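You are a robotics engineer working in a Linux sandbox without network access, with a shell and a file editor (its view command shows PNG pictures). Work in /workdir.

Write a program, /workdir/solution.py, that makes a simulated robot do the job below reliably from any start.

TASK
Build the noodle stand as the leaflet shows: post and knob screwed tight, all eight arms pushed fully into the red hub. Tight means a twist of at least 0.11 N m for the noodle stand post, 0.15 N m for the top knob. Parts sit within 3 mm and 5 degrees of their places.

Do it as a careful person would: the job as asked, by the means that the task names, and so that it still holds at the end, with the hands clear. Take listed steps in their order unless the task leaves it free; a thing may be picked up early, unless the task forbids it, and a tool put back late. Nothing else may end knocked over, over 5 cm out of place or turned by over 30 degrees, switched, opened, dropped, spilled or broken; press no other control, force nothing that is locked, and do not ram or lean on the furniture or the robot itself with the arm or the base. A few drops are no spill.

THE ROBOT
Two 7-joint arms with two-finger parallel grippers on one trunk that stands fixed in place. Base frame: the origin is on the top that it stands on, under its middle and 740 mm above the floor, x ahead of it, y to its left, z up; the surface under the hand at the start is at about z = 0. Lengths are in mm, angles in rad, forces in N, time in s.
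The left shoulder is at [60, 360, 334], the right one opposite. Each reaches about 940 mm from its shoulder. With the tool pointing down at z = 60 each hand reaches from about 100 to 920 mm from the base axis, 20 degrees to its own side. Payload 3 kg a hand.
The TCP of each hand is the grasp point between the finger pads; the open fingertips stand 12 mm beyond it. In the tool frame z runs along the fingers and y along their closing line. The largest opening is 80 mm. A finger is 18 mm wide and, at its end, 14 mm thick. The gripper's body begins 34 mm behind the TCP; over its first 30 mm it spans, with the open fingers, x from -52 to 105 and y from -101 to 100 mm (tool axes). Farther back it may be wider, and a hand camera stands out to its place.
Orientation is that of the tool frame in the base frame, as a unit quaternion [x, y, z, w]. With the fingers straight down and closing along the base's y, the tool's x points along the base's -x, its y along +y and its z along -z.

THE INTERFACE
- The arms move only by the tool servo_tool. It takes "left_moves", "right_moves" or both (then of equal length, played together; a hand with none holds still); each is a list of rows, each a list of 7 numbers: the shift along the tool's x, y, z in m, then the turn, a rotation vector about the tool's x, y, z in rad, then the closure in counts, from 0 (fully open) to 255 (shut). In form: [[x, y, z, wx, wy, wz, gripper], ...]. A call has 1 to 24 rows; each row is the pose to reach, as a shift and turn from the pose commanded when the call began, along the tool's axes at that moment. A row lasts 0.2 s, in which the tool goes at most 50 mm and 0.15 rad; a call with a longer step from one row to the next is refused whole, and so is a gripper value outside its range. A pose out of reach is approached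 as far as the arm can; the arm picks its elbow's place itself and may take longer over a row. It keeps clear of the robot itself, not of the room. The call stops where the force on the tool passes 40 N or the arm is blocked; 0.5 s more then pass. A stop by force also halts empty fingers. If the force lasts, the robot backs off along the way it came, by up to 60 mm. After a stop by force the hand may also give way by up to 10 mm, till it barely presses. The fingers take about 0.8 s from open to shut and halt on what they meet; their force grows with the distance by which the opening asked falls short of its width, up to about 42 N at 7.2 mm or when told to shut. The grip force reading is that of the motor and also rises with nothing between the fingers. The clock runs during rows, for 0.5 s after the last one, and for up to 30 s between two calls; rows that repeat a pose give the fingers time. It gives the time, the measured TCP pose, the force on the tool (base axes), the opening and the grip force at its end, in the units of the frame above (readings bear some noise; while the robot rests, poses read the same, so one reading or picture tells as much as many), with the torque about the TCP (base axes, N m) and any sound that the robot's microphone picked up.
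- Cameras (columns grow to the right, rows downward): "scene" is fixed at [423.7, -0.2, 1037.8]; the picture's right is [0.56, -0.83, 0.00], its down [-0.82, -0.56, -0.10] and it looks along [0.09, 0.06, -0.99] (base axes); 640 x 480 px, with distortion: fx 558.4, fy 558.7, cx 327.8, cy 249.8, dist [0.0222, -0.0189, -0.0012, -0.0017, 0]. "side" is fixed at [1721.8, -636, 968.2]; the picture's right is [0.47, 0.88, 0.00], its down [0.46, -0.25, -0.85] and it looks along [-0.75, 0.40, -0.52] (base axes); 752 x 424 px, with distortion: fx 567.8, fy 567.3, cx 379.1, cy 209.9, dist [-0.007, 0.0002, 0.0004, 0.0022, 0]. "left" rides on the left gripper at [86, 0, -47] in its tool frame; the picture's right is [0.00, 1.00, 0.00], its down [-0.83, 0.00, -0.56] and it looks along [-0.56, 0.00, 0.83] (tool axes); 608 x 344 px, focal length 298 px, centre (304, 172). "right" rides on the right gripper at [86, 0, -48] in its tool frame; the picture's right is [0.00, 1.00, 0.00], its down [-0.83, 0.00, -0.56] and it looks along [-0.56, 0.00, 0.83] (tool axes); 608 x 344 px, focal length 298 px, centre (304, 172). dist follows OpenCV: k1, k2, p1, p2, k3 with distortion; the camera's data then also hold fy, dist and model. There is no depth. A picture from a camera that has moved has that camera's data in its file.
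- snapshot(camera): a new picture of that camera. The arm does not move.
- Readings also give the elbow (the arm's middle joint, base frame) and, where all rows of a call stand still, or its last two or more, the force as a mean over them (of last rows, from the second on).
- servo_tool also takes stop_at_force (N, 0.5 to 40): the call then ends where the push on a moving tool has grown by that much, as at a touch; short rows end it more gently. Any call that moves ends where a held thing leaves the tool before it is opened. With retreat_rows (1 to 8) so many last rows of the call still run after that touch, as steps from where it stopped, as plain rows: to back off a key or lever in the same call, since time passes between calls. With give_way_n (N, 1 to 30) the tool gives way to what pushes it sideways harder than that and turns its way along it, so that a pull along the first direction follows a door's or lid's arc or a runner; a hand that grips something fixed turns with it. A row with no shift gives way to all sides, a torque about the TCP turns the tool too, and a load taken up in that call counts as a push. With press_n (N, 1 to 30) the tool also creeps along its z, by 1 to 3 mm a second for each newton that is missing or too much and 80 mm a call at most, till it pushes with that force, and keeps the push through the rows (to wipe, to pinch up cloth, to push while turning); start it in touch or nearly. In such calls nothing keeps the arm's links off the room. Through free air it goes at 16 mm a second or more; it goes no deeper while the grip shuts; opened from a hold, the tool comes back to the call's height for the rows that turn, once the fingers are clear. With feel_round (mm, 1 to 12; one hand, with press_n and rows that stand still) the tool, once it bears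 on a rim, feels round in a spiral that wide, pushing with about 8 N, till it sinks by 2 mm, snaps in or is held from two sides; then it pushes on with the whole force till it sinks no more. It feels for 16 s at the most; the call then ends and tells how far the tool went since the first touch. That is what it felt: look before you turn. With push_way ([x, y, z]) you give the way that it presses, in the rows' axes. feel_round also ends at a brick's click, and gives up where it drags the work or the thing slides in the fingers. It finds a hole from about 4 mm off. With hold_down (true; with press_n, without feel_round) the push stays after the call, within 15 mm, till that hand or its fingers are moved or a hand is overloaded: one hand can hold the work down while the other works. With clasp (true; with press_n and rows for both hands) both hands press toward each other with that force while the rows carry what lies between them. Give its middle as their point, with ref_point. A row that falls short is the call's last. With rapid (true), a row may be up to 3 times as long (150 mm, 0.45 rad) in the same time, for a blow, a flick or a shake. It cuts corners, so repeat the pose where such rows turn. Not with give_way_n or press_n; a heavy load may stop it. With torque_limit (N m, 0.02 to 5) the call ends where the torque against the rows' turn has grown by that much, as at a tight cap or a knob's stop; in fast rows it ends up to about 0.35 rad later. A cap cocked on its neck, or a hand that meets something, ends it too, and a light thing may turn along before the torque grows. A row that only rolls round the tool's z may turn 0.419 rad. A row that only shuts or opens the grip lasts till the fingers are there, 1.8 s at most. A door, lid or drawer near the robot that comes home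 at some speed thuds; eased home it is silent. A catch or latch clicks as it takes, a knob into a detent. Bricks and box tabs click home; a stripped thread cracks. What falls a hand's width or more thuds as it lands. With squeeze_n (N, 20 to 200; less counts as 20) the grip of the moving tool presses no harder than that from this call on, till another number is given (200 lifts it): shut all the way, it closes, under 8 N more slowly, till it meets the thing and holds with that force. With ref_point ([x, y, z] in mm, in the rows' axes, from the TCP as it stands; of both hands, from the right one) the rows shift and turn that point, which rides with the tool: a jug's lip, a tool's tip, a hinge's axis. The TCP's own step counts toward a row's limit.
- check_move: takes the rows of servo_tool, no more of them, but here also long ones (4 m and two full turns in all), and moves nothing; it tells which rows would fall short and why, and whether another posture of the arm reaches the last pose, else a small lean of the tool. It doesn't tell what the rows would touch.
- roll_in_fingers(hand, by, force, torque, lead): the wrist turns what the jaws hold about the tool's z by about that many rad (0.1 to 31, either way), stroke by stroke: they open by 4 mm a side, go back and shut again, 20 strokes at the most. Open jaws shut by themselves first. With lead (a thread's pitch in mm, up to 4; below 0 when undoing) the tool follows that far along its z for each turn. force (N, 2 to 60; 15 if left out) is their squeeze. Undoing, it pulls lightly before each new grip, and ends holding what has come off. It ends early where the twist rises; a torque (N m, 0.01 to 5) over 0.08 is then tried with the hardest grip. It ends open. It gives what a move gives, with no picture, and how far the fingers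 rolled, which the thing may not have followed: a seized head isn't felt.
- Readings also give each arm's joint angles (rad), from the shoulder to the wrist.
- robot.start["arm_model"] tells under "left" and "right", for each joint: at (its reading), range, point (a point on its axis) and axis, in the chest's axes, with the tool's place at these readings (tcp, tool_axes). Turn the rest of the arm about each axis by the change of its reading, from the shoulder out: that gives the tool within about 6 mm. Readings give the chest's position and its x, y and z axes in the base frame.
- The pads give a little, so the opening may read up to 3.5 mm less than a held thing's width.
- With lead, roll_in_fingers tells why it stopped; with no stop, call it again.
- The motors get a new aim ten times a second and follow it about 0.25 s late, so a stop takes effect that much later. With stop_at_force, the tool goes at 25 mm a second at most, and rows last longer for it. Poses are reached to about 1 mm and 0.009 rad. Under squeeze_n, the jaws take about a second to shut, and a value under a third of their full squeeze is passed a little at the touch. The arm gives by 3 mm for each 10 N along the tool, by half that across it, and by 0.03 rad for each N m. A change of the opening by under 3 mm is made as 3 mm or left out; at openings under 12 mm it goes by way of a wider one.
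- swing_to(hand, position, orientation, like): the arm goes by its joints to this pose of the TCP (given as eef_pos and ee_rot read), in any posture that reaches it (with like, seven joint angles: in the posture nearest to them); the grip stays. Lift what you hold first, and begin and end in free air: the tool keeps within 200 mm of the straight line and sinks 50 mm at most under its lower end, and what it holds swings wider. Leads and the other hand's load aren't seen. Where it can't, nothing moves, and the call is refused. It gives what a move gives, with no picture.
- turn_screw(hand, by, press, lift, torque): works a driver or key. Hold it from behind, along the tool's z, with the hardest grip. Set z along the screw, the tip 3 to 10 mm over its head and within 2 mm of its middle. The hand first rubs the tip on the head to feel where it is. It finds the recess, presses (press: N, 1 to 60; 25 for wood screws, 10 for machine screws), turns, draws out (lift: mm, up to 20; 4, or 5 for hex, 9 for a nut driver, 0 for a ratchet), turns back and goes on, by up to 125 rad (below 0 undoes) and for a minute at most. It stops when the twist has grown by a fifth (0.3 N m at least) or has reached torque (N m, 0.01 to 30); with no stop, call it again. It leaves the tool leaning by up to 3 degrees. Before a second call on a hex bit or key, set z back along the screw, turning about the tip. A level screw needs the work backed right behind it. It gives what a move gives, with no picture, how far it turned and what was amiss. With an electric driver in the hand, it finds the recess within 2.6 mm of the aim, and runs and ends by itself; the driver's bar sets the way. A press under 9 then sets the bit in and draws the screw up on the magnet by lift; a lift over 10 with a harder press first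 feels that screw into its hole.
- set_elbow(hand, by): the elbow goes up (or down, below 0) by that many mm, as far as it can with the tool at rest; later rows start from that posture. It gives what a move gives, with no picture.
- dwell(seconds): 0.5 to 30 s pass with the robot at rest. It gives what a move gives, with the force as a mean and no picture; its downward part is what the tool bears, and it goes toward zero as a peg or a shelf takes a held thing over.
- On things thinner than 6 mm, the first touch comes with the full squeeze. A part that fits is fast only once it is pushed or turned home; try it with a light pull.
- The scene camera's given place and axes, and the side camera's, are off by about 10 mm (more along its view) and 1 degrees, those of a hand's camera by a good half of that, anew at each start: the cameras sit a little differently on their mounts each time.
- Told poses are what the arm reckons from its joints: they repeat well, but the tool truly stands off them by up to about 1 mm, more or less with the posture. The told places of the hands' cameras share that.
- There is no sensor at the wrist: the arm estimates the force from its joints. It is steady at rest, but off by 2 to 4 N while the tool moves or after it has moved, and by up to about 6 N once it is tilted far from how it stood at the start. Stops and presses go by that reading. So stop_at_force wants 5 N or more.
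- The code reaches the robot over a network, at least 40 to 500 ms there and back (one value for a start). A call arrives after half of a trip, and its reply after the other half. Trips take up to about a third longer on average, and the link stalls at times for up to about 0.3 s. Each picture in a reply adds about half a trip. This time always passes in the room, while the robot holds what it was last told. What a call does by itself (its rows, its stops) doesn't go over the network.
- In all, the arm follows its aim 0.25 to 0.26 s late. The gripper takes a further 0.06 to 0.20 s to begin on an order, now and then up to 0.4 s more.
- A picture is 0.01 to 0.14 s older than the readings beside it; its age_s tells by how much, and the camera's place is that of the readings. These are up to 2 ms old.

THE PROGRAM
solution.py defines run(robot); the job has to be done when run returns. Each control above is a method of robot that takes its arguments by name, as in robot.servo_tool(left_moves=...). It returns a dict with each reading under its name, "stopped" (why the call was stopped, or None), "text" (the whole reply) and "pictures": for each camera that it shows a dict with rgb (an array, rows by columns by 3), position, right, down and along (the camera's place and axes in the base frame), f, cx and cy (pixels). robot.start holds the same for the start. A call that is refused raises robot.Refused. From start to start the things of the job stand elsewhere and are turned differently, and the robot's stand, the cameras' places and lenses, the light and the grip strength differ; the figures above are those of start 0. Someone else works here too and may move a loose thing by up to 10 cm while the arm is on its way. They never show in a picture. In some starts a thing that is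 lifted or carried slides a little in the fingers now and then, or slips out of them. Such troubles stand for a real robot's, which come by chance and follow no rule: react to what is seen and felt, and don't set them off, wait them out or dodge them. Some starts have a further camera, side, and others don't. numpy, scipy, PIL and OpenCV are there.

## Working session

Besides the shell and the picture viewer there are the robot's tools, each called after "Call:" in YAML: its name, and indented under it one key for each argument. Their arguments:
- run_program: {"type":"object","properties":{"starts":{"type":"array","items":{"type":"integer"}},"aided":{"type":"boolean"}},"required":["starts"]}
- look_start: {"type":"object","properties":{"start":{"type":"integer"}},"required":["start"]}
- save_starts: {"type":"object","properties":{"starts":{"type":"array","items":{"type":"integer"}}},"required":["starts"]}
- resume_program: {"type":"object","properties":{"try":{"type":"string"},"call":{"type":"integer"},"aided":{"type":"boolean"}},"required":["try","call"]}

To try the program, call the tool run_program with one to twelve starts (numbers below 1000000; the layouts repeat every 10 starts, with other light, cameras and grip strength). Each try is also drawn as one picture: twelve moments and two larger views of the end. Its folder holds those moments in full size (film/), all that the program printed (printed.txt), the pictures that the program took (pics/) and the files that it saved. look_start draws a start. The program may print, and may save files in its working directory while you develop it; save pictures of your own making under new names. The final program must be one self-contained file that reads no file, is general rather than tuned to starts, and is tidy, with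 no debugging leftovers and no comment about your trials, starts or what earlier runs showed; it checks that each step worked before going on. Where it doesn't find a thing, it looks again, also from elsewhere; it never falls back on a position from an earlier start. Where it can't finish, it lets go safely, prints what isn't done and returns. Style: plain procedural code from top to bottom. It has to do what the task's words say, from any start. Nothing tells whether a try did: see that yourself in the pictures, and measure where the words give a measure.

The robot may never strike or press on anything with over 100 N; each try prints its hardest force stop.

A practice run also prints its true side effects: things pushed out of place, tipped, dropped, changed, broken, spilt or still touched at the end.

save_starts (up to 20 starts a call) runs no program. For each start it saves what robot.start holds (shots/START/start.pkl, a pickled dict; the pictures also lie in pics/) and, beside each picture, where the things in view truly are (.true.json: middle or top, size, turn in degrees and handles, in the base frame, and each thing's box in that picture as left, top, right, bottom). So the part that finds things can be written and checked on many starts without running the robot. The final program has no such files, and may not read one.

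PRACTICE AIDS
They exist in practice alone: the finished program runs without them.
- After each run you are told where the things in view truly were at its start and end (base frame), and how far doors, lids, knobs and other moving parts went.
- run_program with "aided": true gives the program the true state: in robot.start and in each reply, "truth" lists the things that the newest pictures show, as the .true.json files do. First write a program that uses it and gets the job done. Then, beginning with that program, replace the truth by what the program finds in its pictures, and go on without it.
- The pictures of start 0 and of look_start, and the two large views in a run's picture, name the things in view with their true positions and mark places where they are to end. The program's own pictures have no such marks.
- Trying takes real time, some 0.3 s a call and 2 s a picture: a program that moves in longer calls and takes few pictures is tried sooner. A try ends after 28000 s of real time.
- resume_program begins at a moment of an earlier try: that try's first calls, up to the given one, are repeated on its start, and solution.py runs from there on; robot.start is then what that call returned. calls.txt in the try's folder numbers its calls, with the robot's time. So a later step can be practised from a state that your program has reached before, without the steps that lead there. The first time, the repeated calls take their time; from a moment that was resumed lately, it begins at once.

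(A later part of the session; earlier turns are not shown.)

```bash
cd /workdir && ls -la . src exp && wc -l src/*.py exp/*.py && cat src/a_base.py src/c_motion.py
```

```text
.:
total 156
drwxr-xr-x 10 agent agent  4096 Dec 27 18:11 .
drwxr-xr-x 22 root  root   4096 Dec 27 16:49 ..
drwxr-xr-x  2 agent agent  4096 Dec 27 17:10 __pycache__
-rw-r--r--  1 agent agent   495 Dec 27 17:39 build.py
-rw-r--r--  1 agent agent  1088 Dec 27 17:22 c1.py
drwxr-xr-x  2 agent agent  4096 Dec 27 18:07 exp
-rwxr-xr-x  1 agent agent   333 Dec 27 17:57 lg.sh
-rw-r--r--  1 agent agent  2234 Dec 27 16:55 lib0.py
-rw-r--r--  1 agent agent  2613 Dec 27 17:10 lib1.py
-rw-r--r--  1 agent agent  1151 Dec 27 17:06 m1.py
-rw-r--r--  1 agent agent  1519 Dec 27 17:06 m2.py
-rw-r--r--  1 agent agent   859 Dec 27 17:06 m3.py
-rw-r--r--  1 agent agent  2143 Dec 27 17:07 m4.py
-rw-r--r--  1 agent agent   673 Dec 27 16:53 mont.py
-rw-r--r--  1 agent agent  1853 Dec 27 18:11 off.py
drwxr-xr-x  2 agent agent  4096 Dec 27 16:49 pics
drwxr-xr-x 20 agent agent  4096 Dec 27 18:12 runs
drwxr-xr-x 22 agent agent  4096 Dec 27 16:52 shots
-rw-r--r--  1 agent agent 37769 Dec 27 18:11 solution.py
drwxr-xr-x  2 agent agent  4096 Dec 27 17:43 src
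drwxr-xr-x  3 agent agent  4096 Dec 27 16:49 start0
-rw-r--r--  1 agent agent   786 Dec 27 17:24 t1.py
-rw-r--r--  1 agent agent   275 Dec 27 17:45 t2.py
-rw-r--r--  1 agent agent   447 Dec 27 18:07 t3.py
-rw-r--r--  1 agent agent  1752 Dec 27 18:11 t4.py
-rw-r--r--  1 agent agent   677 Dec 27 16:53 tab.py
drwxr-xr-x  2 agent agent  4096 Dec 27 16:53 v
-rw-r--r--  1 agent agent  4189 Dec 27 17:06 vis0.py
-rw-r--r--  1 agent agent   352 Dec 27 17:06 x4.npy

exp:
total 36
drwxr-xr-x  2 agent agent 4096 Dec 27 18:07 .
drwxr-xr-x 10 agent agent 4096 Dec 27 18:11 ..
-rw-r--r--  1 agent agent  487 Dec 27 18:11 common.py
-rw-r--r--  1 agent agent  696 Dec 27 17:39 e1.py
-rw-r--r--  1 agent agent 1149 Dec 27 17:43 e2.py
-rw-r--r--  1 agent agent  994 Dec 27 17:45 e3.py
-rw-r--r--  1 agent agent 1145 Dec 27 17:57 e4.py
-rw-r--r--  1 agent agent 1209 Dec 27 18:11 e5.py
-rw-r--r--  1 agent agent  953 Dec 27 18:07 e6.py

src:
total 56
drwxr-xr-x  2 agent agent  4096 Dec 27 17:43 .
drwxr-xr-x 10 agent agent  4096 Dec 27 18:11 ..
-rw-r--r--  1 agent agent  2762 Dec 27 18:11 a_base.py
-rw-r--r--  1 agent agent 11454 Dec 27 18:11 b_vision.py
-rw-r--r--  1 agent agent  8378 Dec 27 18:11 c_motion.py
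-rw-r--r--  1 agent agent  5108 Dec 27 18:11 d_pick.py
-rw-r--r--  1 agent agent  3098 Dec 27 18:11 dev.py
-rw-r--r--  1 agent agent  5756 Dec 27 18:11 e_post.py
  108 src/a_base.py
  236 src/b_vision.py
  216 src/c_motion.py
  127 src/d_pick.py
   79 src/dev.py
  138 src/e_post.py
    9 exp/common.py
   16 exp/e1.py
   24 exp/e2.py
   16 exp/e3.py
   24 exp/e4.py
   23 exp/e5.py
   14 exp/e6.py
 1030 total
"""Builds the noodle stand in the leaflet's order: post, hub, knob, a cross of four arms, the other four.

Lengths are in mm and angles in rad. A pose is a place p and a matrix R whose columns are its axes.
A part is a pose with a kind; its z axis points to the stud (post), the head (knob) or the tenon (arm).
"""
import math
from types import SimpleNamespace

import cv2
import numpy as np
from scipy.ndimage import gaussian_filter1d, map_coordinates
from scipy.spatial.transform import Rotation

UP = np.array([0.0, 0.0, 1.0])
HANDS = ("left", "right")
OTHER = {"left": "right", "right": "left"}
SIDE = {"left": 1, "right": -1}
DEG = math.pi / 180

# Measures of the parts.
BOSS_TOP, FOOT_STUD_TOP = 26.0, 40.0
POST_HALF, POST_STUD = 80.0, 40.0
HUB_HALF, HUB_FACE = 13.0, 29.0
KNOB_HALF = 19.0
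ARM_HALF, TENON = 84.0, 18.0
POST_TOP = BOSS_TOP + 2 * POST_HALF
HUB_TOP = POST_TOP + 2 * HUB_HALF
PITCH = 1.25

# Measures of the hand.
CAMERA_IN_TOOL = np.array([86.0, 0.0, -47.0])
CAMERA_LEAN = 34.2 * DEG
PALM = 34.0
CLEAR_Z = 310.0
STILL = (0, 0, 0, 0, 0, 0)

# The robot, its last readings and what has been found out about it and about the table.
bot = SimpleNamespace()


class Setback(Exception):
    """A step did not work out and may be tried again."""


# ---------------------------------------------------------------- geometry

def unit(v):
    return np.asarray(v, float) / np.linalg.norm(v)


def wrap(angle, period=2 * math.pi):
    return (angle + period / 2) % period - period / 2


def toward(azimuth):
    return np.array([math.cos(azimuth), math.sin(azimuth), 0.0])


def azimuth_of(v):
    return math.atan2(v[1], v[0])


def flat(v):
    return np.array([v[0], v[1], 0.0])


def turn_by(rotvec):
    return Rotation.from_rotvec(rotvec).as_matrix()


def turn_of(R):
    return Rotation.from_matrix(R).as_rotvec()


def turn_between(a, b):
    """The shortest rotation vector that takes the unit vector a to b."""
    axis = np.cross(a, b)
    sine = np.linalg.norm(axis)
    return axis * math.atan2(sine, a @ b) / max(sine, 1e-9)


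def axes(z, x):
    """Axes with the given z, and x as near to the given one as may be."""
    z = unit(z)
    x = unit(x - z * (x @ z))
    return np.column_stack([x, np.cross(z, x), z])


def pointing_down(azimuth):
    """The tool's axes with the fingers down and the camera's side toward the azimuth."""
    return axes(-UP, toward(azimuth))


def make_part(kind, p, R):
    return SimpleNamespace(kind=kind, p=np.array(p, float), R=R, score=0.0)


def point_on(part, height):
    return part.p + part.R[:, 2] * height


def in_frame(part, p, R):
    return make_part(part.kind, R.T @ (part.p - p), R.T @ part.R)


def from_frame(part, p, R):
    return make_part(part.kind, p + R @ part.p, R @ part.R)


# ---------------------------------------------------------------- moving

def note_pose(hand):
    R = Rotation.from_quat(bot.reading[hand + "_ee_rot"]).as_matrix()
    bot.told[hand] = np.array(bot.reading[hand + "_eef_pos"]), R


def pose(hand):
    p, R = bot.told[hand]
    return p + bot.shift[hand], R


def aim(hand):
    """The pose last commanded, from which the next rows count."""
    p, R = bot.aim[hand]
    return p + bot.shift[hand], R


def opening(hand):
    return bot.reading[hand + "_gripper_width"]


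def play(hand, rows, **options):
    """Runs rows of shifts (mm) and turns along the tool's axes and tells why they stopped, if they did.

    The commanded pose is not told. It is reckoned from the rows and drawn toward the readings, which scatter.
    """
    p, R = bot.aim[hand]
    p, R = p + R @ rows[-1][:3], R @ turn_by(rows[-1][3:])
    moves = [[float(v) for v in (*np.divide(row[:3], 1000), *row[3:])] + [bot.closure[hand]] for row in rows]
    bot.reading = bot.robot.servo_tool(**{hand + "_moves": moves}, **options)
    note_pose(hand)
    shift, turn = bot.told[hand][0] - p, turn_of(R.T @ bot.told[hand][1])
    lost = bot.reading["stopped"] or "press_n" in options or np.linalg.norm(shift) + 100 * np.linalg.norm(turn) > 4
    gain = 1.0 if lost else 0.3 if np.any(rows[-1]) else 0.0
    bot.aim[hand] = p + gain * shift, R @ turn_by(gain * turn)
    return bot.reading["stopped"]


def set_opening(hand, width):
    """Takes effect with the hand's next rows."""
    bot.closure[hand] = round(255 * (1 - min(width, 80) / 80))


def grip(hand, width):
    set_opening(hand, width)
    play(hand, [STILL])


def wrist_middle(hand, p):
    """The azimuth of the camera's side at which the wrist can roll equally far both ways."""
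    return azimuth_of(p - (60, 360 * SIDE[hand], 0)) + 135 * DEG * SIDE[hand]


def lean_and_roll(hand, p, R):
    lean = turn_between(-UP, R[:, 2])
    middle = wrist_middle(hand, p)
    return lean, middle + wrap(azimuth_of((turn_by(-lean) @ R)[:, 0]) - middle)


def roll_left(hand, way):
    """How far the wrist can still roll clockwise (way 1) or back (way -1)."""
    low, high = bot.robot.start["arm_model"][hand]["range"][6]
    angle = bot.reading[hand + "_joint angles"][6]
    return (angle - low if way > 0 else high - angle) - 0.2


def travel(hand, p, R, step=45, **options):
    """Moves in a line, rolling the way that the wrist can, and tells why it stopped, if it did."""
    for _ in range(5):
        p0, R0 = aim(hand)
        (lean0, roll0), (lean1, roll1) = lean_and_roll(hand, p0, R0), lean_and_roll(hand, p, R)
        turn = np.linalg.norm(lean1 - lean0) + abs(roll1 - roll0)
        count = max(1, math.ceil(np.linalg.norm(p - p0) / step), math.ceil(turn / 0.125))
        rows = []
        for share in np.arange(1, min(count, 24) + 1) / count:
            turned = turn_by(lean0 + (lean1 - lean0) * share) @ pointing_down(roll0 + (roll1 - roll0) * share)
            rows.append((*(R0.T @ (p - p0) * share), *turn_of(R0.T @ turned)))
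        stopped = play(hand, rows, **options)
        if stopped or count <= 24:
            break
    return stopped


def miss_of(hand, p, R):
    """How far the tool is from a pose, with a turn counted at 100 mm from the TCP."""
    p0, R0 = pose(hand)
    return np.linalg.norm(p - p0) + 100 * np.linalg.norm(turn_of(R0.T @ R))


def move(hand, p, R=None, within=8.0, step=45):
    R = aim(hand)[1] if R is None else R
    for _ in range(2):
        stopped = travel(hand, p, R, step)
        if stopped:
            raise Setback(f"the {hand} hand was stopped: {stopped}")
        if miss_of(hand, p, R) < within:
            return
    raise Setback(f"the {hand} hand does not reach {np.round(p)}")


def rise(hand, z):
    p = aim(hand)[0]
    if p[2] < z - 3:
        move(hand, flat(p) + z * UP, within=25)


def go_over(hand, p, R, z=CLEAR_Z):
    """Moves to a pose by way of a height at which nothing stands."""
    rise(hand, z)
    if p[2] < z - 3:
        move(hand, flat(p) + z * UP, R, within=25)
    move(hand, p, R)


def park(hand):
    place = np.array([430.0, 560.0 * SIDE[hand], CLEAR_Z])
    if np.linalg.norm(pose(hand)[0] - place) > 20:
        go_over(hand, place, pointing_down(SIDE[hand] * 90 * DEG))


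def tool_pose_for(held, p, R):
    """The tool's pose that puts a held part at the given pose."""
    turned = R @ held.R.T
    return p - turned @ held.p, turned


# ---------------------------------------------------------------- looking

def finger_hulls(hand, view):
    p, R = pose(hand)
    inner = opening(hand) / 2 + 0.5
    finger = np.array([(x, y, z) for x in (-1, 1) for y, z in ((0, 12), (14, 12), (0, -20), (24, -20))], float)
    finger = finger * (10, 1, 1) + (0, inner, 0)
    return [hull_of(project(view, (finger * (1, side, 1)) @ R.T + p)) for side in (-1, 1)]


def look(hand):
    view = make_view(bot.robot.snapshot(camera=hand)["pictures"][hand])
    bot.told[hand] = tool_pose_for(bot.camera[hand], view.p, view.R)
    view.p += bot.shift[hand]
    view = remounted(view, bot.mount[hand])
    view.hidden = finger_hulls(hand, view)
    return view


def look_from(hand, p, R):
    """A view from the pose, or from as near to it as the arm gets."""
    if miss_of(hand, p, R) > 8 and travel(hand, p, R):
        raise Setback(f"the {hand} hand was stopped: {bot.reading['stopped']}")
    return look(hand)


def look_pose(point, azimuth, elevation, distance):
    """The tool's pose whose camera faces the point from that azimuth, elevation and distance."""
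    def downward(angle):
        return -toward(azimuth) * math.cos(angle) - UP * math.sin(angle)

    R = axes(downward(elevation + CAMERA_LEAN), toward(azimuth))
    return point - downward(elevation) * distance - R @ CAMERA_IN_TOOL, R


def own_side(hand):
    """The azimuth from the foot to the hand's board."""
    return bot.front + SIDE[hand] * 90 * DEG


def mount_and_foot(views, foot):
    """Fits the camera's place on the hand, and the foot's on the table, to all views at once."""
    stiffness = np.diag(1 / np.array([10, 10, 10, 0.02, 0.02, 0.02, 30, 30, 2.0]) ** 2)
    moved = np.zeros(9)
    for reach in (30, 24, 18, 12, 9, 6, 4, 3, 2, 2, 2):
        normal, pull = stiffness.copy(), -stiffness @ moved
        for view in views:
            view = remounted(view, moved[:6])
            points, miss, slope, clear, _ = find_edges(make_part("foot", foot.p + moved[6:], foot.R), view, reach)
            J = np.hstack([-slope @ view.R, -np.cross(points - view.p, slope) @ view.R, slope])
            weighted = J.T * edge_weights(miss, clear, reach)
            normal += weighted @ J
            pull += weighted @ miss
        moved += np.linalg.solve(normal, pull)
    foot = make_part("foot", foot.p + moved[6:], foot.R)
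    foot.score = min(match(foot, remounted(view, moved[:6]))[0] for view in views)
    return moved[:6], foot


def calibrate(hand, foot):
    """Finds how the hand's camera truly sits, from views all round the foot; gives the foot's place."""
    bot.mount[hand], views = np.zeros(6), []
    for turn, elevation, distance, aside in ((0, 58, 270, 0), (70, 66, 260, 60), (0, 76, 230, -50),
                                             (-25, 34, 220, 50), (-80, 62, 240, -60), (-50, 56, 170, 0)):
        azimuth = own_side(hand) + SIDE[hand] * turn * DEG
        p, R = look_pose(foot.p + 10 * UP + aside * toward(azimuth + 90 * DEG), azimuth, elevation * DEG, distance)
        if not views:
            go_over(hand, p, R)
        views.append(look_from(hand, p, R))
        if len(views) == 1:
            foot = nearest(detect("foot", views, 0.4), foot.p, 200)
            foot = make_part("foot", on_level(views[0], project(views[0], foot.p[None]), 0)[0], foot.R)
    bot.mount[hand], foot = mount_and_foot(views, foot)
    dbg("calibrate", hand, bot.mount[hand][:3], bot.mount[hand][3:] / DEG, foot)
    if foot.score < 0.6:
        raise Setback("the views of the foot do not agree")
    return foot


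def nearest(parts, p, within):
    parts = [part for part in parts if np.linalg.norm(flat(part.p - p)) < within]
    if not parts:
        raise Setback(f"nothing like the part is seen near {np.round(p[:2])}")
    return min(parts, key=lambda part: np.linalg.norm(flat(part.p - p)))


def room_view():
    return make_view(bot.robot.snapshot(camera="scene")["pictures"]["scene"])
```

```bash
cd /workdir && cat src/b_vision.py
```

```text
# ---------------------------------------------------------------- seeing

def rings(*profile, count=48, start=0.0):
    """Corner points of a convex body of revolution, from (height, radius) pairs."""
    angle = start + np.arange(count) * 2 * math.pi / count
    return np.vstack([np.column_stack([r * np.cos(angle), r * np.sin(angle), np.full(count, float(h))])
                      for h, r in profile])


HUB_CORNER = HUB_FACE / math.cos(math.pi / 8)
SHAPES = {
    "foot": [rings((3, 83), (4.5, 85), (13.6, 85), (18, 80), (21, 60), count=96)],
    "post": [rings((-80, 11.5), (-78.5, 13), (78.7, 13), (80, 11.7))],
    "hub": [rings((-13, HUB_CORNER), (13, HUB_CORNER), count=8, start=math.pi / 8)],
    "knob": [rings((-19, 11), (-3, 11)), rings((-3, 11), (0, 14.5), (2, 16), (10, 16), (13, 15.2), (19, 8.5))],
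    "arm": [rings((-84, 3.5), (-80, 6), (66, 6), count=24), rings((66, 4), (82.5, 4), (84, 2.7), count=24)],
}
SHAPES["stand"] = SHAPES["foot"] + [SHAPES["post"][0] + (BOSS_TOP + POST_HALF) * UP]
# Least and greatest length and width of a part's patch, laid on the table.
PATCH_SIZES = {"foot": (145, 215, 140, 195), "post": (135, 200, 19, 42), "hub": (46, 100, 26, 80),
               "knob": (24, 70, 22, 46), "arm": (130, 200, 6, 19)}


def make_view(picture):
    """A picture with its colours measured against the grey of the table, and its camera."""
    rgb = picture["rgb"].astype(np.float32)
    some = cv2.blur(rgb, (5, 5))[::4, ::4].reshape(-1, 3) + 1e-3
    red, green, blue = some.T
    grey = (green > 90) & (green < 225) & (abs(red / green - 0.98) < 0.11) & (abs(blue / green - 0.94) < 0.13)
    if grey.sum() > 200:
        rgb *= 180 / np.median(some[grey], axis=0)
    red, green, blue = cv2.split(rgb)
    R = np.column_stack([picture["right"], picture["down"], picture["along"]])
    return SimpleNamespace(p=np.array(picture["position"], float), R=turn_by(turn_of(R)), f=picture["f"],
                           centre=np.array([picture["cx"], picture["cy"]]) - 0.5, rgb=rgb, hidden=[],
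                           wood=green - blue + 0.15 * (red - green), red=red - 1.25 * green + 0.25 * blue)


def remounted(view, mount):
    """The view with its camera shifted (mount[:3]) and turned (mount[3:]) along its own axes."""
    return SimpleNamespace(**{**vars(view), "p": view.p + view.R @ mount[:3], "R": view.R @ turn_by(mount[3:])})


def project(view, points):
    local = (points - view.p) @ view.R
    return local[..., :2] / np.maximum(local[..., 2:], 5.0) * view.f + view.centre


def on_level(view, pixels, z):
    rays = np.column_stack([(pixels - view.centre) / view.f, np.ones(len(pixels))]) @ view.R.T
    return view.p + rays * ((z - view.p[2]) / np.minimum(rays[:, 2:], -1e-3))


def sample(image, pixels):
    return map_coordinates(image, [pixels[..., 1], pixels[..., 0]], order=1, mode="nearest")


def hull_of(pixels):
    """The convex hull of pixels: its corners' numbers, its corners and its sides' outward normals."""
    index = cv2.convexHull(pixels.astype(np.float32), returnPoints=False)[:, 0]
    corners = pixels[index]
    sides = np.roll(corners, -1, axis=0) - corners
    normals = np.column_stack([sides[:, 1], -sides[:, 0]]) / (np.linalg.norm(sides, axis=1, keepdims=True) + 1e-9)
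    return index, corners, normals


def outside(pixels, hull, margin):
    _, corners, normals = hull
    return (pixels @ normals.T - np.sum(corners * normals, axis=1)).max(axis=1) > margin


def hulls_of(part, view):
    return [hull_of(project(view, piece @ part.R.T + part.p)) for piece in SHAPES[part.kind]]


def outline(part, view):
    """Points on the part's outline that the view should show, their normals, and what share they are of it."""
    hulls = hulls_of(part, view)
    points, normals, total = [], [], 0
    for piece, hull in zip(SHAPES[part.kind], hulls):
        index, corners, normal = hull
        lengths = np.linalg.norm(np.roll(corners, -1, axis=0) - corners, axis=1)
        ends = np.cumsum(lengths)
        along = np.arange(0.5, ends[-1], max(2.5, ends[-1] / 600))
        side = np.searchsorted(ends, along)
        share = (1 - (ends[side] - along) / lengths[side])[:, None]
        world = piece[index] @ part.R.T + part.p
        depth = np.maximum((world - view.p) @ view.R[:, 2], 5.0)[:, None]
        a, b = (1 - share) / depth[side], share / np.roll(depth, -1, axis=0)[side]
        point = (a * world[side] + b * np.roll(world, -1, axis=0)[side]) / (a + b)
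        pixels = project(view, point)
        keep = np.ones(len(point), bool)
        for other in hulls:
            if other is not hull:
                keep &= outside(pixels, other, 1.0)
        total += keep.sum()
        keep &= np.all((pixels > 3) & (pixels < np.array(view.wood.shape[::-1]) - 4), axis=1)
        for other in view.hidden:
            keep &= outside(pixels, other, 3.0)
        points.append(point[keep])
        normals.append(normal[side][keep])
    points = np.vstack(points)
    return points, np.vstack(normals), len(points) / max(total, 1)


def find_edges(part, view, reach):
    """Seeks the part's edge across its outline, up to reach pixels away.

    Gives the outline's points, the pixels by which the edge lies farther out, how that changes
    when a point moves, how clear each edge is (0 to 1) and the share of the outline in view.
    """
    points, normals, shown = outline(part, view)
    steps = np.arange(-reach - 1.5, reach + 1.51, 0.25)
    lines = project(view, points)[:, None] + normals[:, None] * steps[None, :, None]
    colour = view.red if part.kind == "hub" else view.wood
    fall = -4 * gaussian_filter1d(sample(colour, lines), 3, axis=1, order=1)
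    peaks = (fall[:, 1:-1] >= fall[:, :-2]) & (fall[:, 1:-1] > fall[:, 2:])
    merit = np.where(peaks, fall[:, 1:-1] * np.exp(-(steps[1:-1] / reach) ** 2), -1.0)
    row, best = np.arange(len(points)), merit.argmax(axis=1) + 1
    before, top, after = fall[row, best - 1], fall[row, best], fall[row, best + 1]
    miss = steps[best] + 0.125 * np.clip((before - after) / np.minimum(before - 2 * top + after, -1e-6), -1, 1)
    clear = np.clip((top - 1.5) / 3.5, 0, 1) * (merit[row, best - 1] > 0)
    local = (points - view.p) @ view.R
    inward = -np.sum(normals * local[:, :2], axis=1) / local[:, 2]
    slope = (np.column_stack([normals, inward]) * view.f / local[:, 2:]) @ view.R.T
    return points, miss, slope, clear, shown


def edge_weights(miss, clear, reach):
    return clear / (1 + (miss / max(0.4, reach / 3)) ** 2)


def match(part, view):
    """The share of the part's visible outline that lies on an edge, and the share that is visible."""
    _, miss, _, clear, shown = find_edges(part, view, 2.5)
    return (float(np.mean(clear * np.exp(-(miss / 1.2) ** 2))) if len(miss) > 8 else 0.0), shown


def fit(part, views, shift=(15, 15, 15), turn=(0.2, 0.2, 0.2), reaches=(9, 6, 4, 3, 2, 2)):
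    """Moves the part till its outline lies on the edges in all views.

    shift and turn tell how far off the given pose may be, along and about the base's axes.
    """
    stiffness = np.diag(4 / (np.concatenate([shift, turn]) + 1e-5) ** 2)
    moved, fitted = np.zeros(6), make_part(part.kind, part.p, part.R)
    for reach in reaches:
        normal, pull = stiffness.copy(), -stiffness @ moved
        for view in views:
            points, miss, slope, clear, _ = find_edges(fitted, view, reach)
            J = np.hstack([slope, np.cross(points - fitted.p, slope)])
            weighted = J.T * edge_weights(miss, clear, reach)
            normal += weighted @ J
            pull += weighted @ miss
        moved += np.linalg.solve(normal, pull)
        fitted = make_part(part.kind, part.p + moved[:3], turn_by(moved[3:]) @ part.R)
    fitted.score = min(match(fitted, view)[0] for view in views)
    return fitted


LEVEL = (0, 0, 0.3)


def patches(view, kind):
    """Middles and long directions of the patches that have about the part's colour and size."""
    colour = cv2.GaussianBlur(view.red if kind == "hub" else view.wood, (0, 0), 0.7)
    shortest, longest, narrowest, widest = PATCH_SIZES[kind]
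    found = []
    for level in (36, 48) if kind == "hub" else (29, 23, 36, 44):
        mask = colour > level
        if kind == "hub":
            mask &= view.wood < 0.45 * view.red
        for contour in cv2.findContours(mask.astype(np.uint8), cv2.RETR_LIST, cv2.CHAIN_APPROX_NONE)[0]:
            if len(contour) < 20:
                continue
            rim = on_level(view, contour[:, 0].astype(float), 24.0)[:, :2].astype(np.float32)
            (x, y), (length, width), angle = cv2.minAreaRect(rim)
            if length < width:
                length, width, angle = width, length, angle + 90
            middle = np.array([x, y, 0.0])
            if (shortest < length < longest and narrowest < width < widest
                    and cv2.contourArea(rim) > 0.55 * length * width
                    and all(np.linalg.norm(middle - other) > 8 for other, _ in found)):
                found.append((middle, angle * DEG))
    return found


def brass_is_at_bottom(post, view):
    """Brass is far less blue than wood."""
    facing = axes(post.R[:, 2], view.p - post.p)
    band = np.array([(13 * math.cos(a), 13 * math.sin(a), h) for a in np.linspace(-0.9, 0.9, 9) for h in (69, 73, 77)])
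    blueness = []
    for end in (-1, 1):
        pixels = project(view, (band * (1, 1, end)) @ facing.T + post.p)
        blueness.append(np.median(sample(view.rgb[..., 2], pixels) / (sample(view.rgb[..., 1], pixels) + 1)))
    return blueness[0] < blueness[1]


def best_pose(kind, middle, direction, views):
    """Tries the ways in which a part may rest on the patch of the first view and gives the one that fits best."""
    def at(z):
        return on_level(views[0], project(views[0], middle + 24 * UP)[None], z)[0]

    def lying(azimuth):
        return axes(toward(azimuth), UP)

    if kind == "foot":
        guesses = [(make_part(kind, at(11) - 11 * UP, np.eye(3)), (0, 0, 0))]
    elif kind in ("arm", "post"):
        guesses = [(make_part(kind, at(24), lying(direction + a)), (0.05, 0.05, 0.1)) for a in (0, math.pi)]
    elif kind == "hub":
        guesses = [(make_part(kind, at(20), axes(UP, toward(a * DEG))), LEVEL) for a in (0, 15, 30)]
        guesses += [(make_part(kind, at(33), lying(direction + a * DEG)), LEVEL) for a in range(0, 180, 30)]
    else:
        guesses = [(make_part(kind, at(24), axes(z, toward(0))), (0, 0, 0)) for z in (UP, -UP)]
        guesses += [(make_part(kind, at(20), lying(a * DEG)), (0.1, 0.1, 0.3)) for a in range(0, 360, 45)]
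    fits = []
    for guess, turn in guesses:
        first = fit(guess, views[:1], (15, 15, 3), turn, (12, 8, 5, 3))
        fits.append(fit(first, views, (20, 20, 20), turn, (12, 9, 6, 4, 3, 2, 2)))
    part = max(fits, key=lambda one: one.score)
    if kind == "post" and not brass_is_at_bottom(part, views[0]):
        part.R = part.R * (1, -1, -1)
    return part


def detect(kind, views, least_score=0.55):
    """All parts of a kind that rest on the table or on low things and show in all views."""
    found = []
    for middle, direction in patches(views[0], kind):
        part = best_pose(kind, middle, direction, views)
        if part.score > least_score and -25 < part.p[2] < 70:
            found.append(part)
    found.sort(key=lambda part: -part.score)
    return [part for n, part in enumerate(found) if all(np.linalg.norm(part.p - q.p) > 9 for q in found[:n])]
```

```bash
cd /workdir && cat src/d_pick.py src/e_post.py
```

```text
# ---------------------------------------------------------------- finding and taking parts

def survey():
    """Finds the foot and the way the boards face, and sets both hands' cameras right."""
    for hand in HANDS:
        park(hand)
    view = room_view()
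    feet = detect("foot", [view])
    if not feet:
        raise Setback("the foot is not seen")
    arms = detect("arm", [view])
    bot.front = wrap(np.angle(sum(np.exp(2j * azimuth_of(arm.R[:, 2])) for arm in arms)) / 2 + 90 * DEG, math.pi)
    bot.foot = make_part("foot", on_level(view, project(view, feet[0].p[None]), 0)[0], np.eye(3))
    bot.room_shift = -bot.foot.p
    for hand in ("left", "right"):
        bot.shift[hand] = np.zeros(3)
        foot = calibrate(hand, bot.foot)
        agreed = hand == "right" and np.linalg.norm(foot.p - bot.foot.p) < 6
        bot.foot.p = bot.foot.p if agreed else flat(foot.p)
        bot.shift[hand] = bot.foot.p - foot.p
        if hand == "left":
            park(hand)
    bot.room_shift += bot.foot.p
    bot.hints = {}
    note_hints(view)
    dbg("survey", bot.front / DEG, bot.foot, bot.shift, bot.room_shift)


def note_hints(view):
    """Notes where the room's camera shows things like the parts, those in the open first."""
    for kind in ("post", "hub", "knob", "arm"):
        parts = detect(kind, [view], 0.45)
        for part in parts:
            part.p = on_level(view, project(view, part.p[None]), 24)[0] + bot.room_shift
        bot.hints[kind] = sorted(parts, key=lambda part: (bot.foot.p - part.p) @ toward(bot.front) > 200)


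def hand_for(p):
    return "left" if (p - bot.foot.p) @ toward(own_side("left")) > 0 else "right"


def is_lying(part):
    return abs(part.R[2, 2]) < 0.7


def grip_pose(hand, part):
    """The tool's pose that takes the part from above, and the opening for it."""
    axis = part.R[:, 2]
    if part.kind in ("arm", "post"):
        p, width = (point_on(part, -36), 28) if part.kind == "arm" else (part.p.copy(), 46)
        R = axes(axis * axis[2] - UP, -axis)
        p[2] = max(p[2], 13.5 if p[2] < (10.5 if part.kind == "arm" else 17.5) else 22.5)
    elif part.kind == "hub":
        face = azimuth_of(part.R[:, 0])
        p, width, R = part.p + 3 * UP, 76, pointing_down(bot.front + wrap(face - bot.front, 45 * DEG))
    else:
        p, width, R = part.p + 7 * UP, 54, pointing_down(bot.front)
    return p, R, width


def refit(part, views):
    turn = (0.1, 0.1, 0.1) if is_lying(part) else LEVEL if part.kind == "hub" else (0, 0, 0)
    return fit(part, views, (8, 8, 8), turn, (9, 6, 4, 3, 2, 2))


def confirm(hand, hint):
    """Looks at a place from two sides, from a safe height, and gives the part that is there."""
    views = []
    middle = azimuth_of(hint.p - bot.foot.p) if hint.kind in ("arm", "post") else bot.front
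    middle = own_side(hand) + np.clip(wrap(middle - own_side(hand)), -90 * DEG, 90 * DEG)
    for turn in (-35 * DEG, 35 * DEG):
        p, R = look_pose(hint.p, middle + turn, 62 * DEG, 340)
        if not views:
            rise(hand, CLEAR_Z)
        views.append(look_from(hand, p, R))
    parts = detect(hint.kind, views) or detect(hint.kind, views[::-1])
    dbg("confirm", hint, parts)
    return nearest(parts, hint.p, 160), views


def take(hand, part, views):
    """Comes down on a part, checking its place on the way, grips it and gives its pose in the tool's axes."""
    for height in (120, 45):
        p, R, width = grip_pose(hand, part)
        set_opening(hand, width)
        if height > 100:
            move(hand, flat(p) + UP * pose(hand)[0][2], R)
        move(hand, p + height * UP, R)
        views = views[-2:] + [look(hand)]
        part = refit(part, views)
        dbg("take", height, part)
        truth(part.kind) if part.kind != "arm" else 0
        if part.score < 0.5:
            raise Setback(f"the {part.kind} is no longer where it was")
    p, R, width = grip_pose(hand, part)
    move(hand, p + 24 * UP, R)
    if travel(hand, p, R, stop_at_force=7) and pose(hand)[0][2] > p[2] + 5:
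        raise Setback(f"something lies in the way beside the {part.kind}")
    move(hand, pose(hand)[0] + UP if bot.reading["stopped"] else p, R)
    grip(hand, 0)
    check_grip(hand, part.kind)
    held = in_frame(part, *pose(hand))
    held.p[1] -= point_on(held, (0 - held.p) @ held.R[:, 2])[1]
    return held


GRIP_WIDTHS = {"post": (22, 28), "hub": (54, 60), "knob": (18, 34), "arm": (7.5, 13.5)}


def check_grip(hand, kind):
    least, most = GRIP_WIDTHS[kind]
    if not least < opening(hand) < most:
        raise Setback(f"the {hand} hand does not hold the {kind}")


def see_held(hand, held):
    """Measures how a part now lies in the fingers: it may have slid along the pads or tipped between them."""
    check_grip(hand, held.kind)
    view = look(hand)
    p, R = pose(hand)
    view.p, view.R = R.T @ (view.p - p), R.T @ view.R
    seen = fit(held, [view], (4, 1, 4), (0.02, 0.1, 0.02), (14, 10, 7, 5, 3, 2, 2))
    dbg("held", held, "->", seen)
    if seen.score < 0.4:
        raise Setback(f"the {held.kind} is not seen in the {hand} hand")
    return seen

# ---------------------------------------------------------------- post, hub and knob

def upright(held, R):
    """The axes that a held part takes when the tool is leaned from R just enough to stand it upright."""
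    return turn_by(turn_between(R @ held.R[:, 2], UP)) @ R @ held.R


def hand_over_post(giver, held):
    """Stands the post upright in the air and takes it by its top with the other hand."""
    taker = OTHER[giver]
    middle = bot.foot.p + 30 * toward(own_side(giver)) + 190 * UP
    level = axes(toward(own_side(taker)), -UP)
    rise(giver, 150)
    move(giver, *tool_pose_for(held, middle, upright(held, level)))
    held = see_held(giver, held)
    move(giver, *tool_pose_for(held, middle, upright(held, level)))
    post = from_frame(held, *pose(giver))
    R = pointing_down(own_side(taker))
    set_opening(taker, 50)
    go_over(taker, point_on(post, POST_HALF + POST_STUD + 30), R, 340)
    dbg("post by giver", post)
    post = fit(post, [look(taker)], (3, 3, 3), (0.03, 0.03, 0))
    dbg("post by taker", post)
    truth("post")
    if post.score < 0.4:
        raise Setback("the post is not seen between the hands")
    R = axes(-post.R[:, 2], R[:, 0])
    top = point_on(post, POST_HALF + POST_STUD - PALM)
    move(taker, top + 8 * post.R[:, 2], R)
    travel(taker, top - 4 * post.R[:, 2], R, step=1.5, stop_at_force=5)
    grip(taker, 0)
    check_grip(taker, "post")
    taken = in_frame(post, *pose(taker))
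    taken.p[2] = POST_HALF + POST_STUD - PALM
    grip(giver, 60)
    p, R = pose(giver)
    move(giver, p - 90 * R[:, 2])
    park(giver)
    return taken


def turn_about(hand, point, angle, step, **options):
    """Turns the tool clockwise about the vertical through a point and tells why it stopped, if it did."""
    p, R = aim(hand)
    count = math.ceil(abs(angle) / step - 1e-6)
    turns = [-UP * angle * (n + 1) / count for n in range(count)]
    return play(hand, [(*(R.T @ (turn_by(turn) - np.eye(3)) @ (p - point)), *(R.T @ turn)) for turn in turns], **options)


# Offsets at which a hole is sought, the nearest first.
SEARCH = [(0.0, 0.0)] * 2 + [(radius * math.cos(a), radius * math.sin(a)) for radius, count in ((1.2, 6), (2.4, 10))
                             for a in (np.arange(count) + 0.5) * 2 * math.pi / count]


def see_below(hand, base, held, shift=4.0):
    """Measures the part that a held one is to go onto."""
    view = look(hand)
    view.hidden += hulls_of(from_frame(held, *pose(hand)), view)
    seen = fit(base, [view], (shift, shift, 0.5), LEVEL if base.kind == "hub" else (0, 0, 0), (14, 9, 6, 4, 3, 2, 2))
    dbg("below", seen)
    if seen.score < 0.5:
        raise Setback(f"the {base.kind} is not seen under the {held.kind}")
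    return seen


def lower_onto(hand, held, half, base, stud_top):
    """Slides a held part, whose bottom lies half below its middle, a little way over the base's stud."""
    R = pointing_down(own_side(hand) if held.kind == "hub" else wrist_middle(hand, base.p) + 140 * DEG)

    def over(height, offset=(0, 0)):
        p = flat(base.p + R[:, :2] @ offset) + (stud_top + half + height) * UP
        return tool_pose_for(held, p, upright(held, R))

    go_over(hand, *over(25), z=over(25)[0][2])
    base = see_below(hand, base, held, 10)
    for offset in SEARCH:
        held = see_held(hand, held)
        move(hand, *over(8, offset))
        base = see_below(hand, base, held)
        move(hand, *over(2.5, offset))
        play(hand, [STILL] * 12, press_n=6)
        bottom = point_on(from_frame(held, *pose(hand)), -half)
        dbg("peck", offset, bottom - flat(base.p))
        if bottom[2] < stud_top - 3.2:
            bot.foot.p = flat(base.p)
            return held
        rise(hand, over(14)[0][2])
    raise Setback(f"the {held.kind} does not go over the stud")


def level_tool(hand):
    return pointing_down(azimuth_of(aim(hand)[1][:, 0]))


def roll(hand, angle, step, **options):
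    count = min(24, math.ceil(abs(angle) / step))
    return play(hand, [(0, 0, 0, 0, 0, angle * (n + 1) / count) for n in range(count)], **options)


def let_go_of_twist(hand):
    """Opens the fingers and gives the twist that they bore; the arm rests, so its reading's error drops out."""
    twist = bot.reading[hand + "_wrist_torque"][2]
    grip(hand, opening(hand) + 12)
    return twist - bot.reading[hand + "_wrist_torque"][2]


def grip_again(hand, kind, z, back):
    """Rolls the open hand back, clear of the stand's top, and grips it anew at the height z."""
    move(hand, bot.foot.p + (z + 4) * UP, level_tool(hand))
    roll(hand, -min(back, roll_left(hand, -1)), 0.35)
    move(hand, bot.foot.p + z * UP, level_tool(hand))
    grip(hand, 0)
    check_grip(hand, kind)


def screw_home(hand, held):
    """Turns a part that sits on its stud till it bears a tight thread's twist, and leaves the hand open round it."""
    start = pose(hand)[0][2]
    for _ in range(2):
        turn_about(hand, from_frame(held, *aim(hand)).p, min(2.8, roll_left(hand, 1)), 0.14, press_n=6)
    dbg("first stroke sank", start - pose(hand)[0][2])
    bot.foot.p = flat(from_frame(held, *pose(hand)).p)
    z, twist = pose(hand)[0][2] + 1.5, let_go_of_twist(hand)
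    for _ in range(18):
        near = twist > 0.08
        grip_again(hand, held.kind, z, 1.2 if near else 6)
        stopped = near or roll(hand, roll_left(hand, 1) - 0.3, 0.2, press_n=9, torque_limit=0.4)
        if stopped:
            roll(hand, 0.2, 0.02, press_n=13)
        bot.foot.p = flat(pose(hand)[0])
        z = max(z - 1.0, pose(hand)[0][2] + 0.5)
        twist = let_go_of_twist(hand)
        dbg("twist", twist)
        look(hand); truth("foot", held.kind)
        if twist > 0.21:
            return
    raise Setback(f"the {held.kind} does not get tight")
```

```bash
cd /workdir && cat src/dev.py exp/common.py exp/e5.py build.py off.py lg.sh
```

```text
# ================================================================ development only
import pickle, os, sys, time, traceback
np.set_printoptions(precision=2, suppress=True, linewidth=170)
DEV = SimpleNamespace(calls=0, truth={}, t0=0, views=[])


LOG = open("log.txt", "w", buffering=1)


def log(*args):
    print(*args, file=LOG)


def _fmt(a):
    if isinstance(a, SimpleNamespace) and hasattr(a, "kind"):
        return f"<{a.kind} {a.p} z{np.round(a.R[:, 2], 3).tolist()} xaz{azimuth_of(a.R[:, 0]) / DEG:.1f} s{a.score:.2f}>"
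    if isinstance(a, (list, tuple)):
        return "[" + ", ".join(map(_fmt, a)) + "]"
    if isinstance(a, float):
        return f"{a:.3f}"
    return str(a)


def dbg(*args):
    log(f"@{DEV.calls}", *map(_fmt, args))


def truth(*names):
    for t in DEV.truth:
        if any(n in t["name"] for n in names):
            log("      truth", t["name"], t["centre"], t["yaw"], t["tilt"], t["foot_top_z"])


class Spy:
    def __init__(self, robot):
        self._r, self.start, self.Refused = robot, robot.start, robot.Refused

    def __getattr__(self, name):
        def call(**kw):
            r = getattr(self._r, name)(**kw)
            DEV.calls += 1
            DEV.truth = r.get("truth", DEV.truth)
            if name == "snapshot":
                pic = r["pictures"][kw["camera"]]
                log(f"   {DEV.calls} snap {kw['camera']}")
                os.makedirs("meta", exist_ok=True)
                pickle.dump((kw["camera"], pic, {k: v for k, v in bot.reading.items() if k not in ("pictures", "truth", "arm_model")},
                             dict(bot.mount), dict(bot.shift), r.get("truth"), dict(bot.camera)), open(f"meta/{DEV.calls:03d}.pkl", "wb")) if KEEP_VIEWS else None
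            elif "time_s" in r:
                for h in HANDS:
                    if h + "_moves" in kw or kw.get("hand") == h or name == "dwell":
                        extra = [l for l in r["text"].split("\n") if l and not l.startswith(("left_", "right_", "chest", "time_s", "left joints", "right joints"))]
                        opts = {k: v for k, v in kw.items() if not k.endswith("_moves") and k != "push_way"}
                        log(f"   {DEV.calls} {r['time_s']} {h[0]}{len(kw.get(h + '_moves', []))} {r[h + '_eef_pos']} F{r[h + '_contact_force']} T{r[h + '_wrist_torque']}"
                              f" w{r[h + '_gripper_width']} q{r[h + '_joint angles'][6]}", opts or "", "|", " / ".join(extra)[:330])
            return r
        return call


def checkpoint(tag):
    state = {k: v for k, v in vars(bot).items() if k not in ("robot", "reading")}
    pickle.dump((state, DEV.calls, bot.robot.start["arm_model"]), open(f"state_{tag}.pkl", "wb"))
    dbg("CHECKPOINT", tag)


def restore(robot, path):
    state, DEV.calls, model = pickle.load(open(path, "rb"))
    vars(bot).update(state)
    bot.robot = Spy(robot)
    bot.robot.start = {**robot.start, "arm_model": model}
    bot.reading = robot.start
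    if "left_eef_pos" not in robot.start:
        bot.reading = bot.robot.dwell(seconds=0.5)
        DEV.calls -= 1


KEEP_VIEWS = True
def begin(robot):
    bot.robot, bot.reading = Spy(robot), robot.start
    bot.closure, bot.shift, bot.mount, bot.told, bot.aim, bot.camera = {}, {}, {}, {}, {}, {}
    for hand in HANDS:
        bot.closure[hand], bot.shift[hand], bot.mount[hand] = 0, np.zeros(3), np.zeros(6)
        note_pose(hand)
        bot.aim[hand] = bot.told[hand]
        view = make_view(robot.start["pictures"][hand])
        bot.camera[hand] = in_frame(make_part("camera", view.p, view.R), *bot.told[hand])
exec(open('/workdir/exp/common.py').read())
def run(robot):
    begin(robot)
    survey(); checkpoint("survey")
    part, views = confirm("right", bot.hints["post"][0])
    held = take("right", part, views)
    held = hand_over_post("right", held)
    h = "left"
    held = lower_onto(h, see_held(h, held), POST_HALF, bot.foot, FOOT_STUD_TOP)
    screw_home(h, held); rise(h, CLEAR_Z); checkpoint("post")
    part, views = confirm(h, bot.hints["hub"][0])
    held = take(h, part, views)
    rise(h, 80); held = see_held(h, held)
    held = lower_onto(h, held, HUB_HALF, make_part("stand", bot.foot.p, np.eye(3)), POST_TOP+POST_STUD)
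    p = aim(h)[0]; travel(h, p - UP*(from_frame(held,*pose(h)).p[2]-POST_TOP-HUB_HALF-3), aim(h)[1], step=4, stop_at_force=7)
    play(h,[STILL]*6,press_n=6)
    hub = from_frame(held, *pose(h)); dbg(hub)
    grip(h, 76); rise(h, CLEAR_Z); bot.hub = hub; look(h); truth("hub","foot"); checkpoint("hub")
    part, views = confirm(h, bot.hints["knob"][0])
    held = take(h, part, views)
    rise(h, 80); held = see_held(h, held)
    held = lower_onto(h, held, KNOB_HALF, hub, POST_TOP+POST_STUD)
    screw_home(h, held); look(h); truth("knob","foot","hub"); checkpoint("knob")
"""build.py dev EXPFILE | final"""
import sys,glob,re
parts=sorted(glob.glob('/workdir/src/[a-z]_*.py'))
text='\n'.join(open(f).read().rstrip('\n')+'\n' for f in parts)
if sys.argv[1]=='dev':
    text+=open('/workdir/src/dev.py').read()+'\n\n'+open(sys.argv[2]).read()
else:
    text=''.join(l for l in text.splitlines(True) if not re.match(r'\s*(dbg|truth|checkpoint)\(',l))
open('/workdir/solution.py','w').write(text)
compile(text,'solution.py','exec'); print(len(text.splitlines()),'lines')
"""offline helpers: from off import *"""
import glob,pickle,os,sys
os.chdir('/workdir')
for f in sorted(glob.glob('/workdir/src/[a-z]_*.py')): exec(open(f).read())
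_cwd=os.getcwd(); os.makedirs('/tmp/offl',exist_ok=True); os.chdir('/tmp/offl'); exec(open('/workdir/src/dev.py').read()); os.chdir(_cwd)
log=print
def load(run,n):
    d=glob.glob(f'runs/{run}*')[0]
    cam,pic,rd,mount,shift,tr,bot.camera=pickle.load(open(f'{d}/meta/{n:03d}.pkl','rb')); bot.told={}
    bot.reading,bot.mount,bot.shift=rd,mount,shift; DEV.truth=tr or []
    bot.robot=SimpleNamespace(snapshot=lambda camera:{'pictures':{camera:pic}})
    v=look(cam) if cam in HANDS else make_view(pic); v.hand=cam; v.raw=pic['rgb']; return v
def in_tool(v):
    p,R=pose(v.hand); return SimpleNamespace(**{**vars(v),'p':R.T@(v.p-p),'R':R.T@v.R})
def draw(v,parts,k=3,crop=None,img=None,reach=2.5):
    im=cv2.resize(np.ascontiguousarray(v.raw[...,::-1]) if img is None else np.clip(img*3+60,0,255).astype(np.uint8)[...,None].repeat(3,2),None,fx=k,fy=k,interpolation=cv2.INTER_CUBIC)
    for part in parts:
        pts,miss,sl,clear,_=find_edges(part,v,reach)
        for q,m,c in zip(project(v,pts),miss,clear):
            col=(0,255,0) if abs(m)<.6 and c>.5 else (0,255,255) if c>.5 else (255,0,0)
            cv2.circle(im,tuple(np.round((q+.5)*k-.5).astype(int).tolist()),1,col,-1)
    for h in v.hidden: cv2.polylines(im,[np.round((h[1]+.5)*k).astype(np.int32)],True,(255,0,255),1)
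    if crop: im=im[crop[1]*k:crop[3]*k,crop[0]*k:crop[2]*k]
    return im
def save(ims,f='v/a.png',cols=None):
    cols=cols or len(ims); H=max(i.shape[0] for i in ims); W=max(i.shape[1] for i in ims)
    ims=[np.pad(i,((0,H-i.shape[0]),(0,W-i.shape[1]),(0,0))) for i in ims]; ims+=[ims[0]*0]*(-len(ims)%cols)
    cv2.imwrite(f,np.vstack([np.hstack(ims[i:i+cols]) for i in range(0,len(ims),cols)]))
#!/bin/bash
# lg.sh RUN [width]: compact log
grep -v " snap " runs/$1*/log.txt | sed -e 's/truth noodle stand//' -e 's/truth //' -e "s/; the commanded pose.*//" -e "s/ | $//" -e 's/\.0\b//g' | awk '/^ +foot/{f=$0; sub(/^ +/,"",f); next} /^ +post/{sub(/^ +/,"",$0); print "        " f " " $0; f=""; next} {print}' | cut -c1-${2:-200}
```

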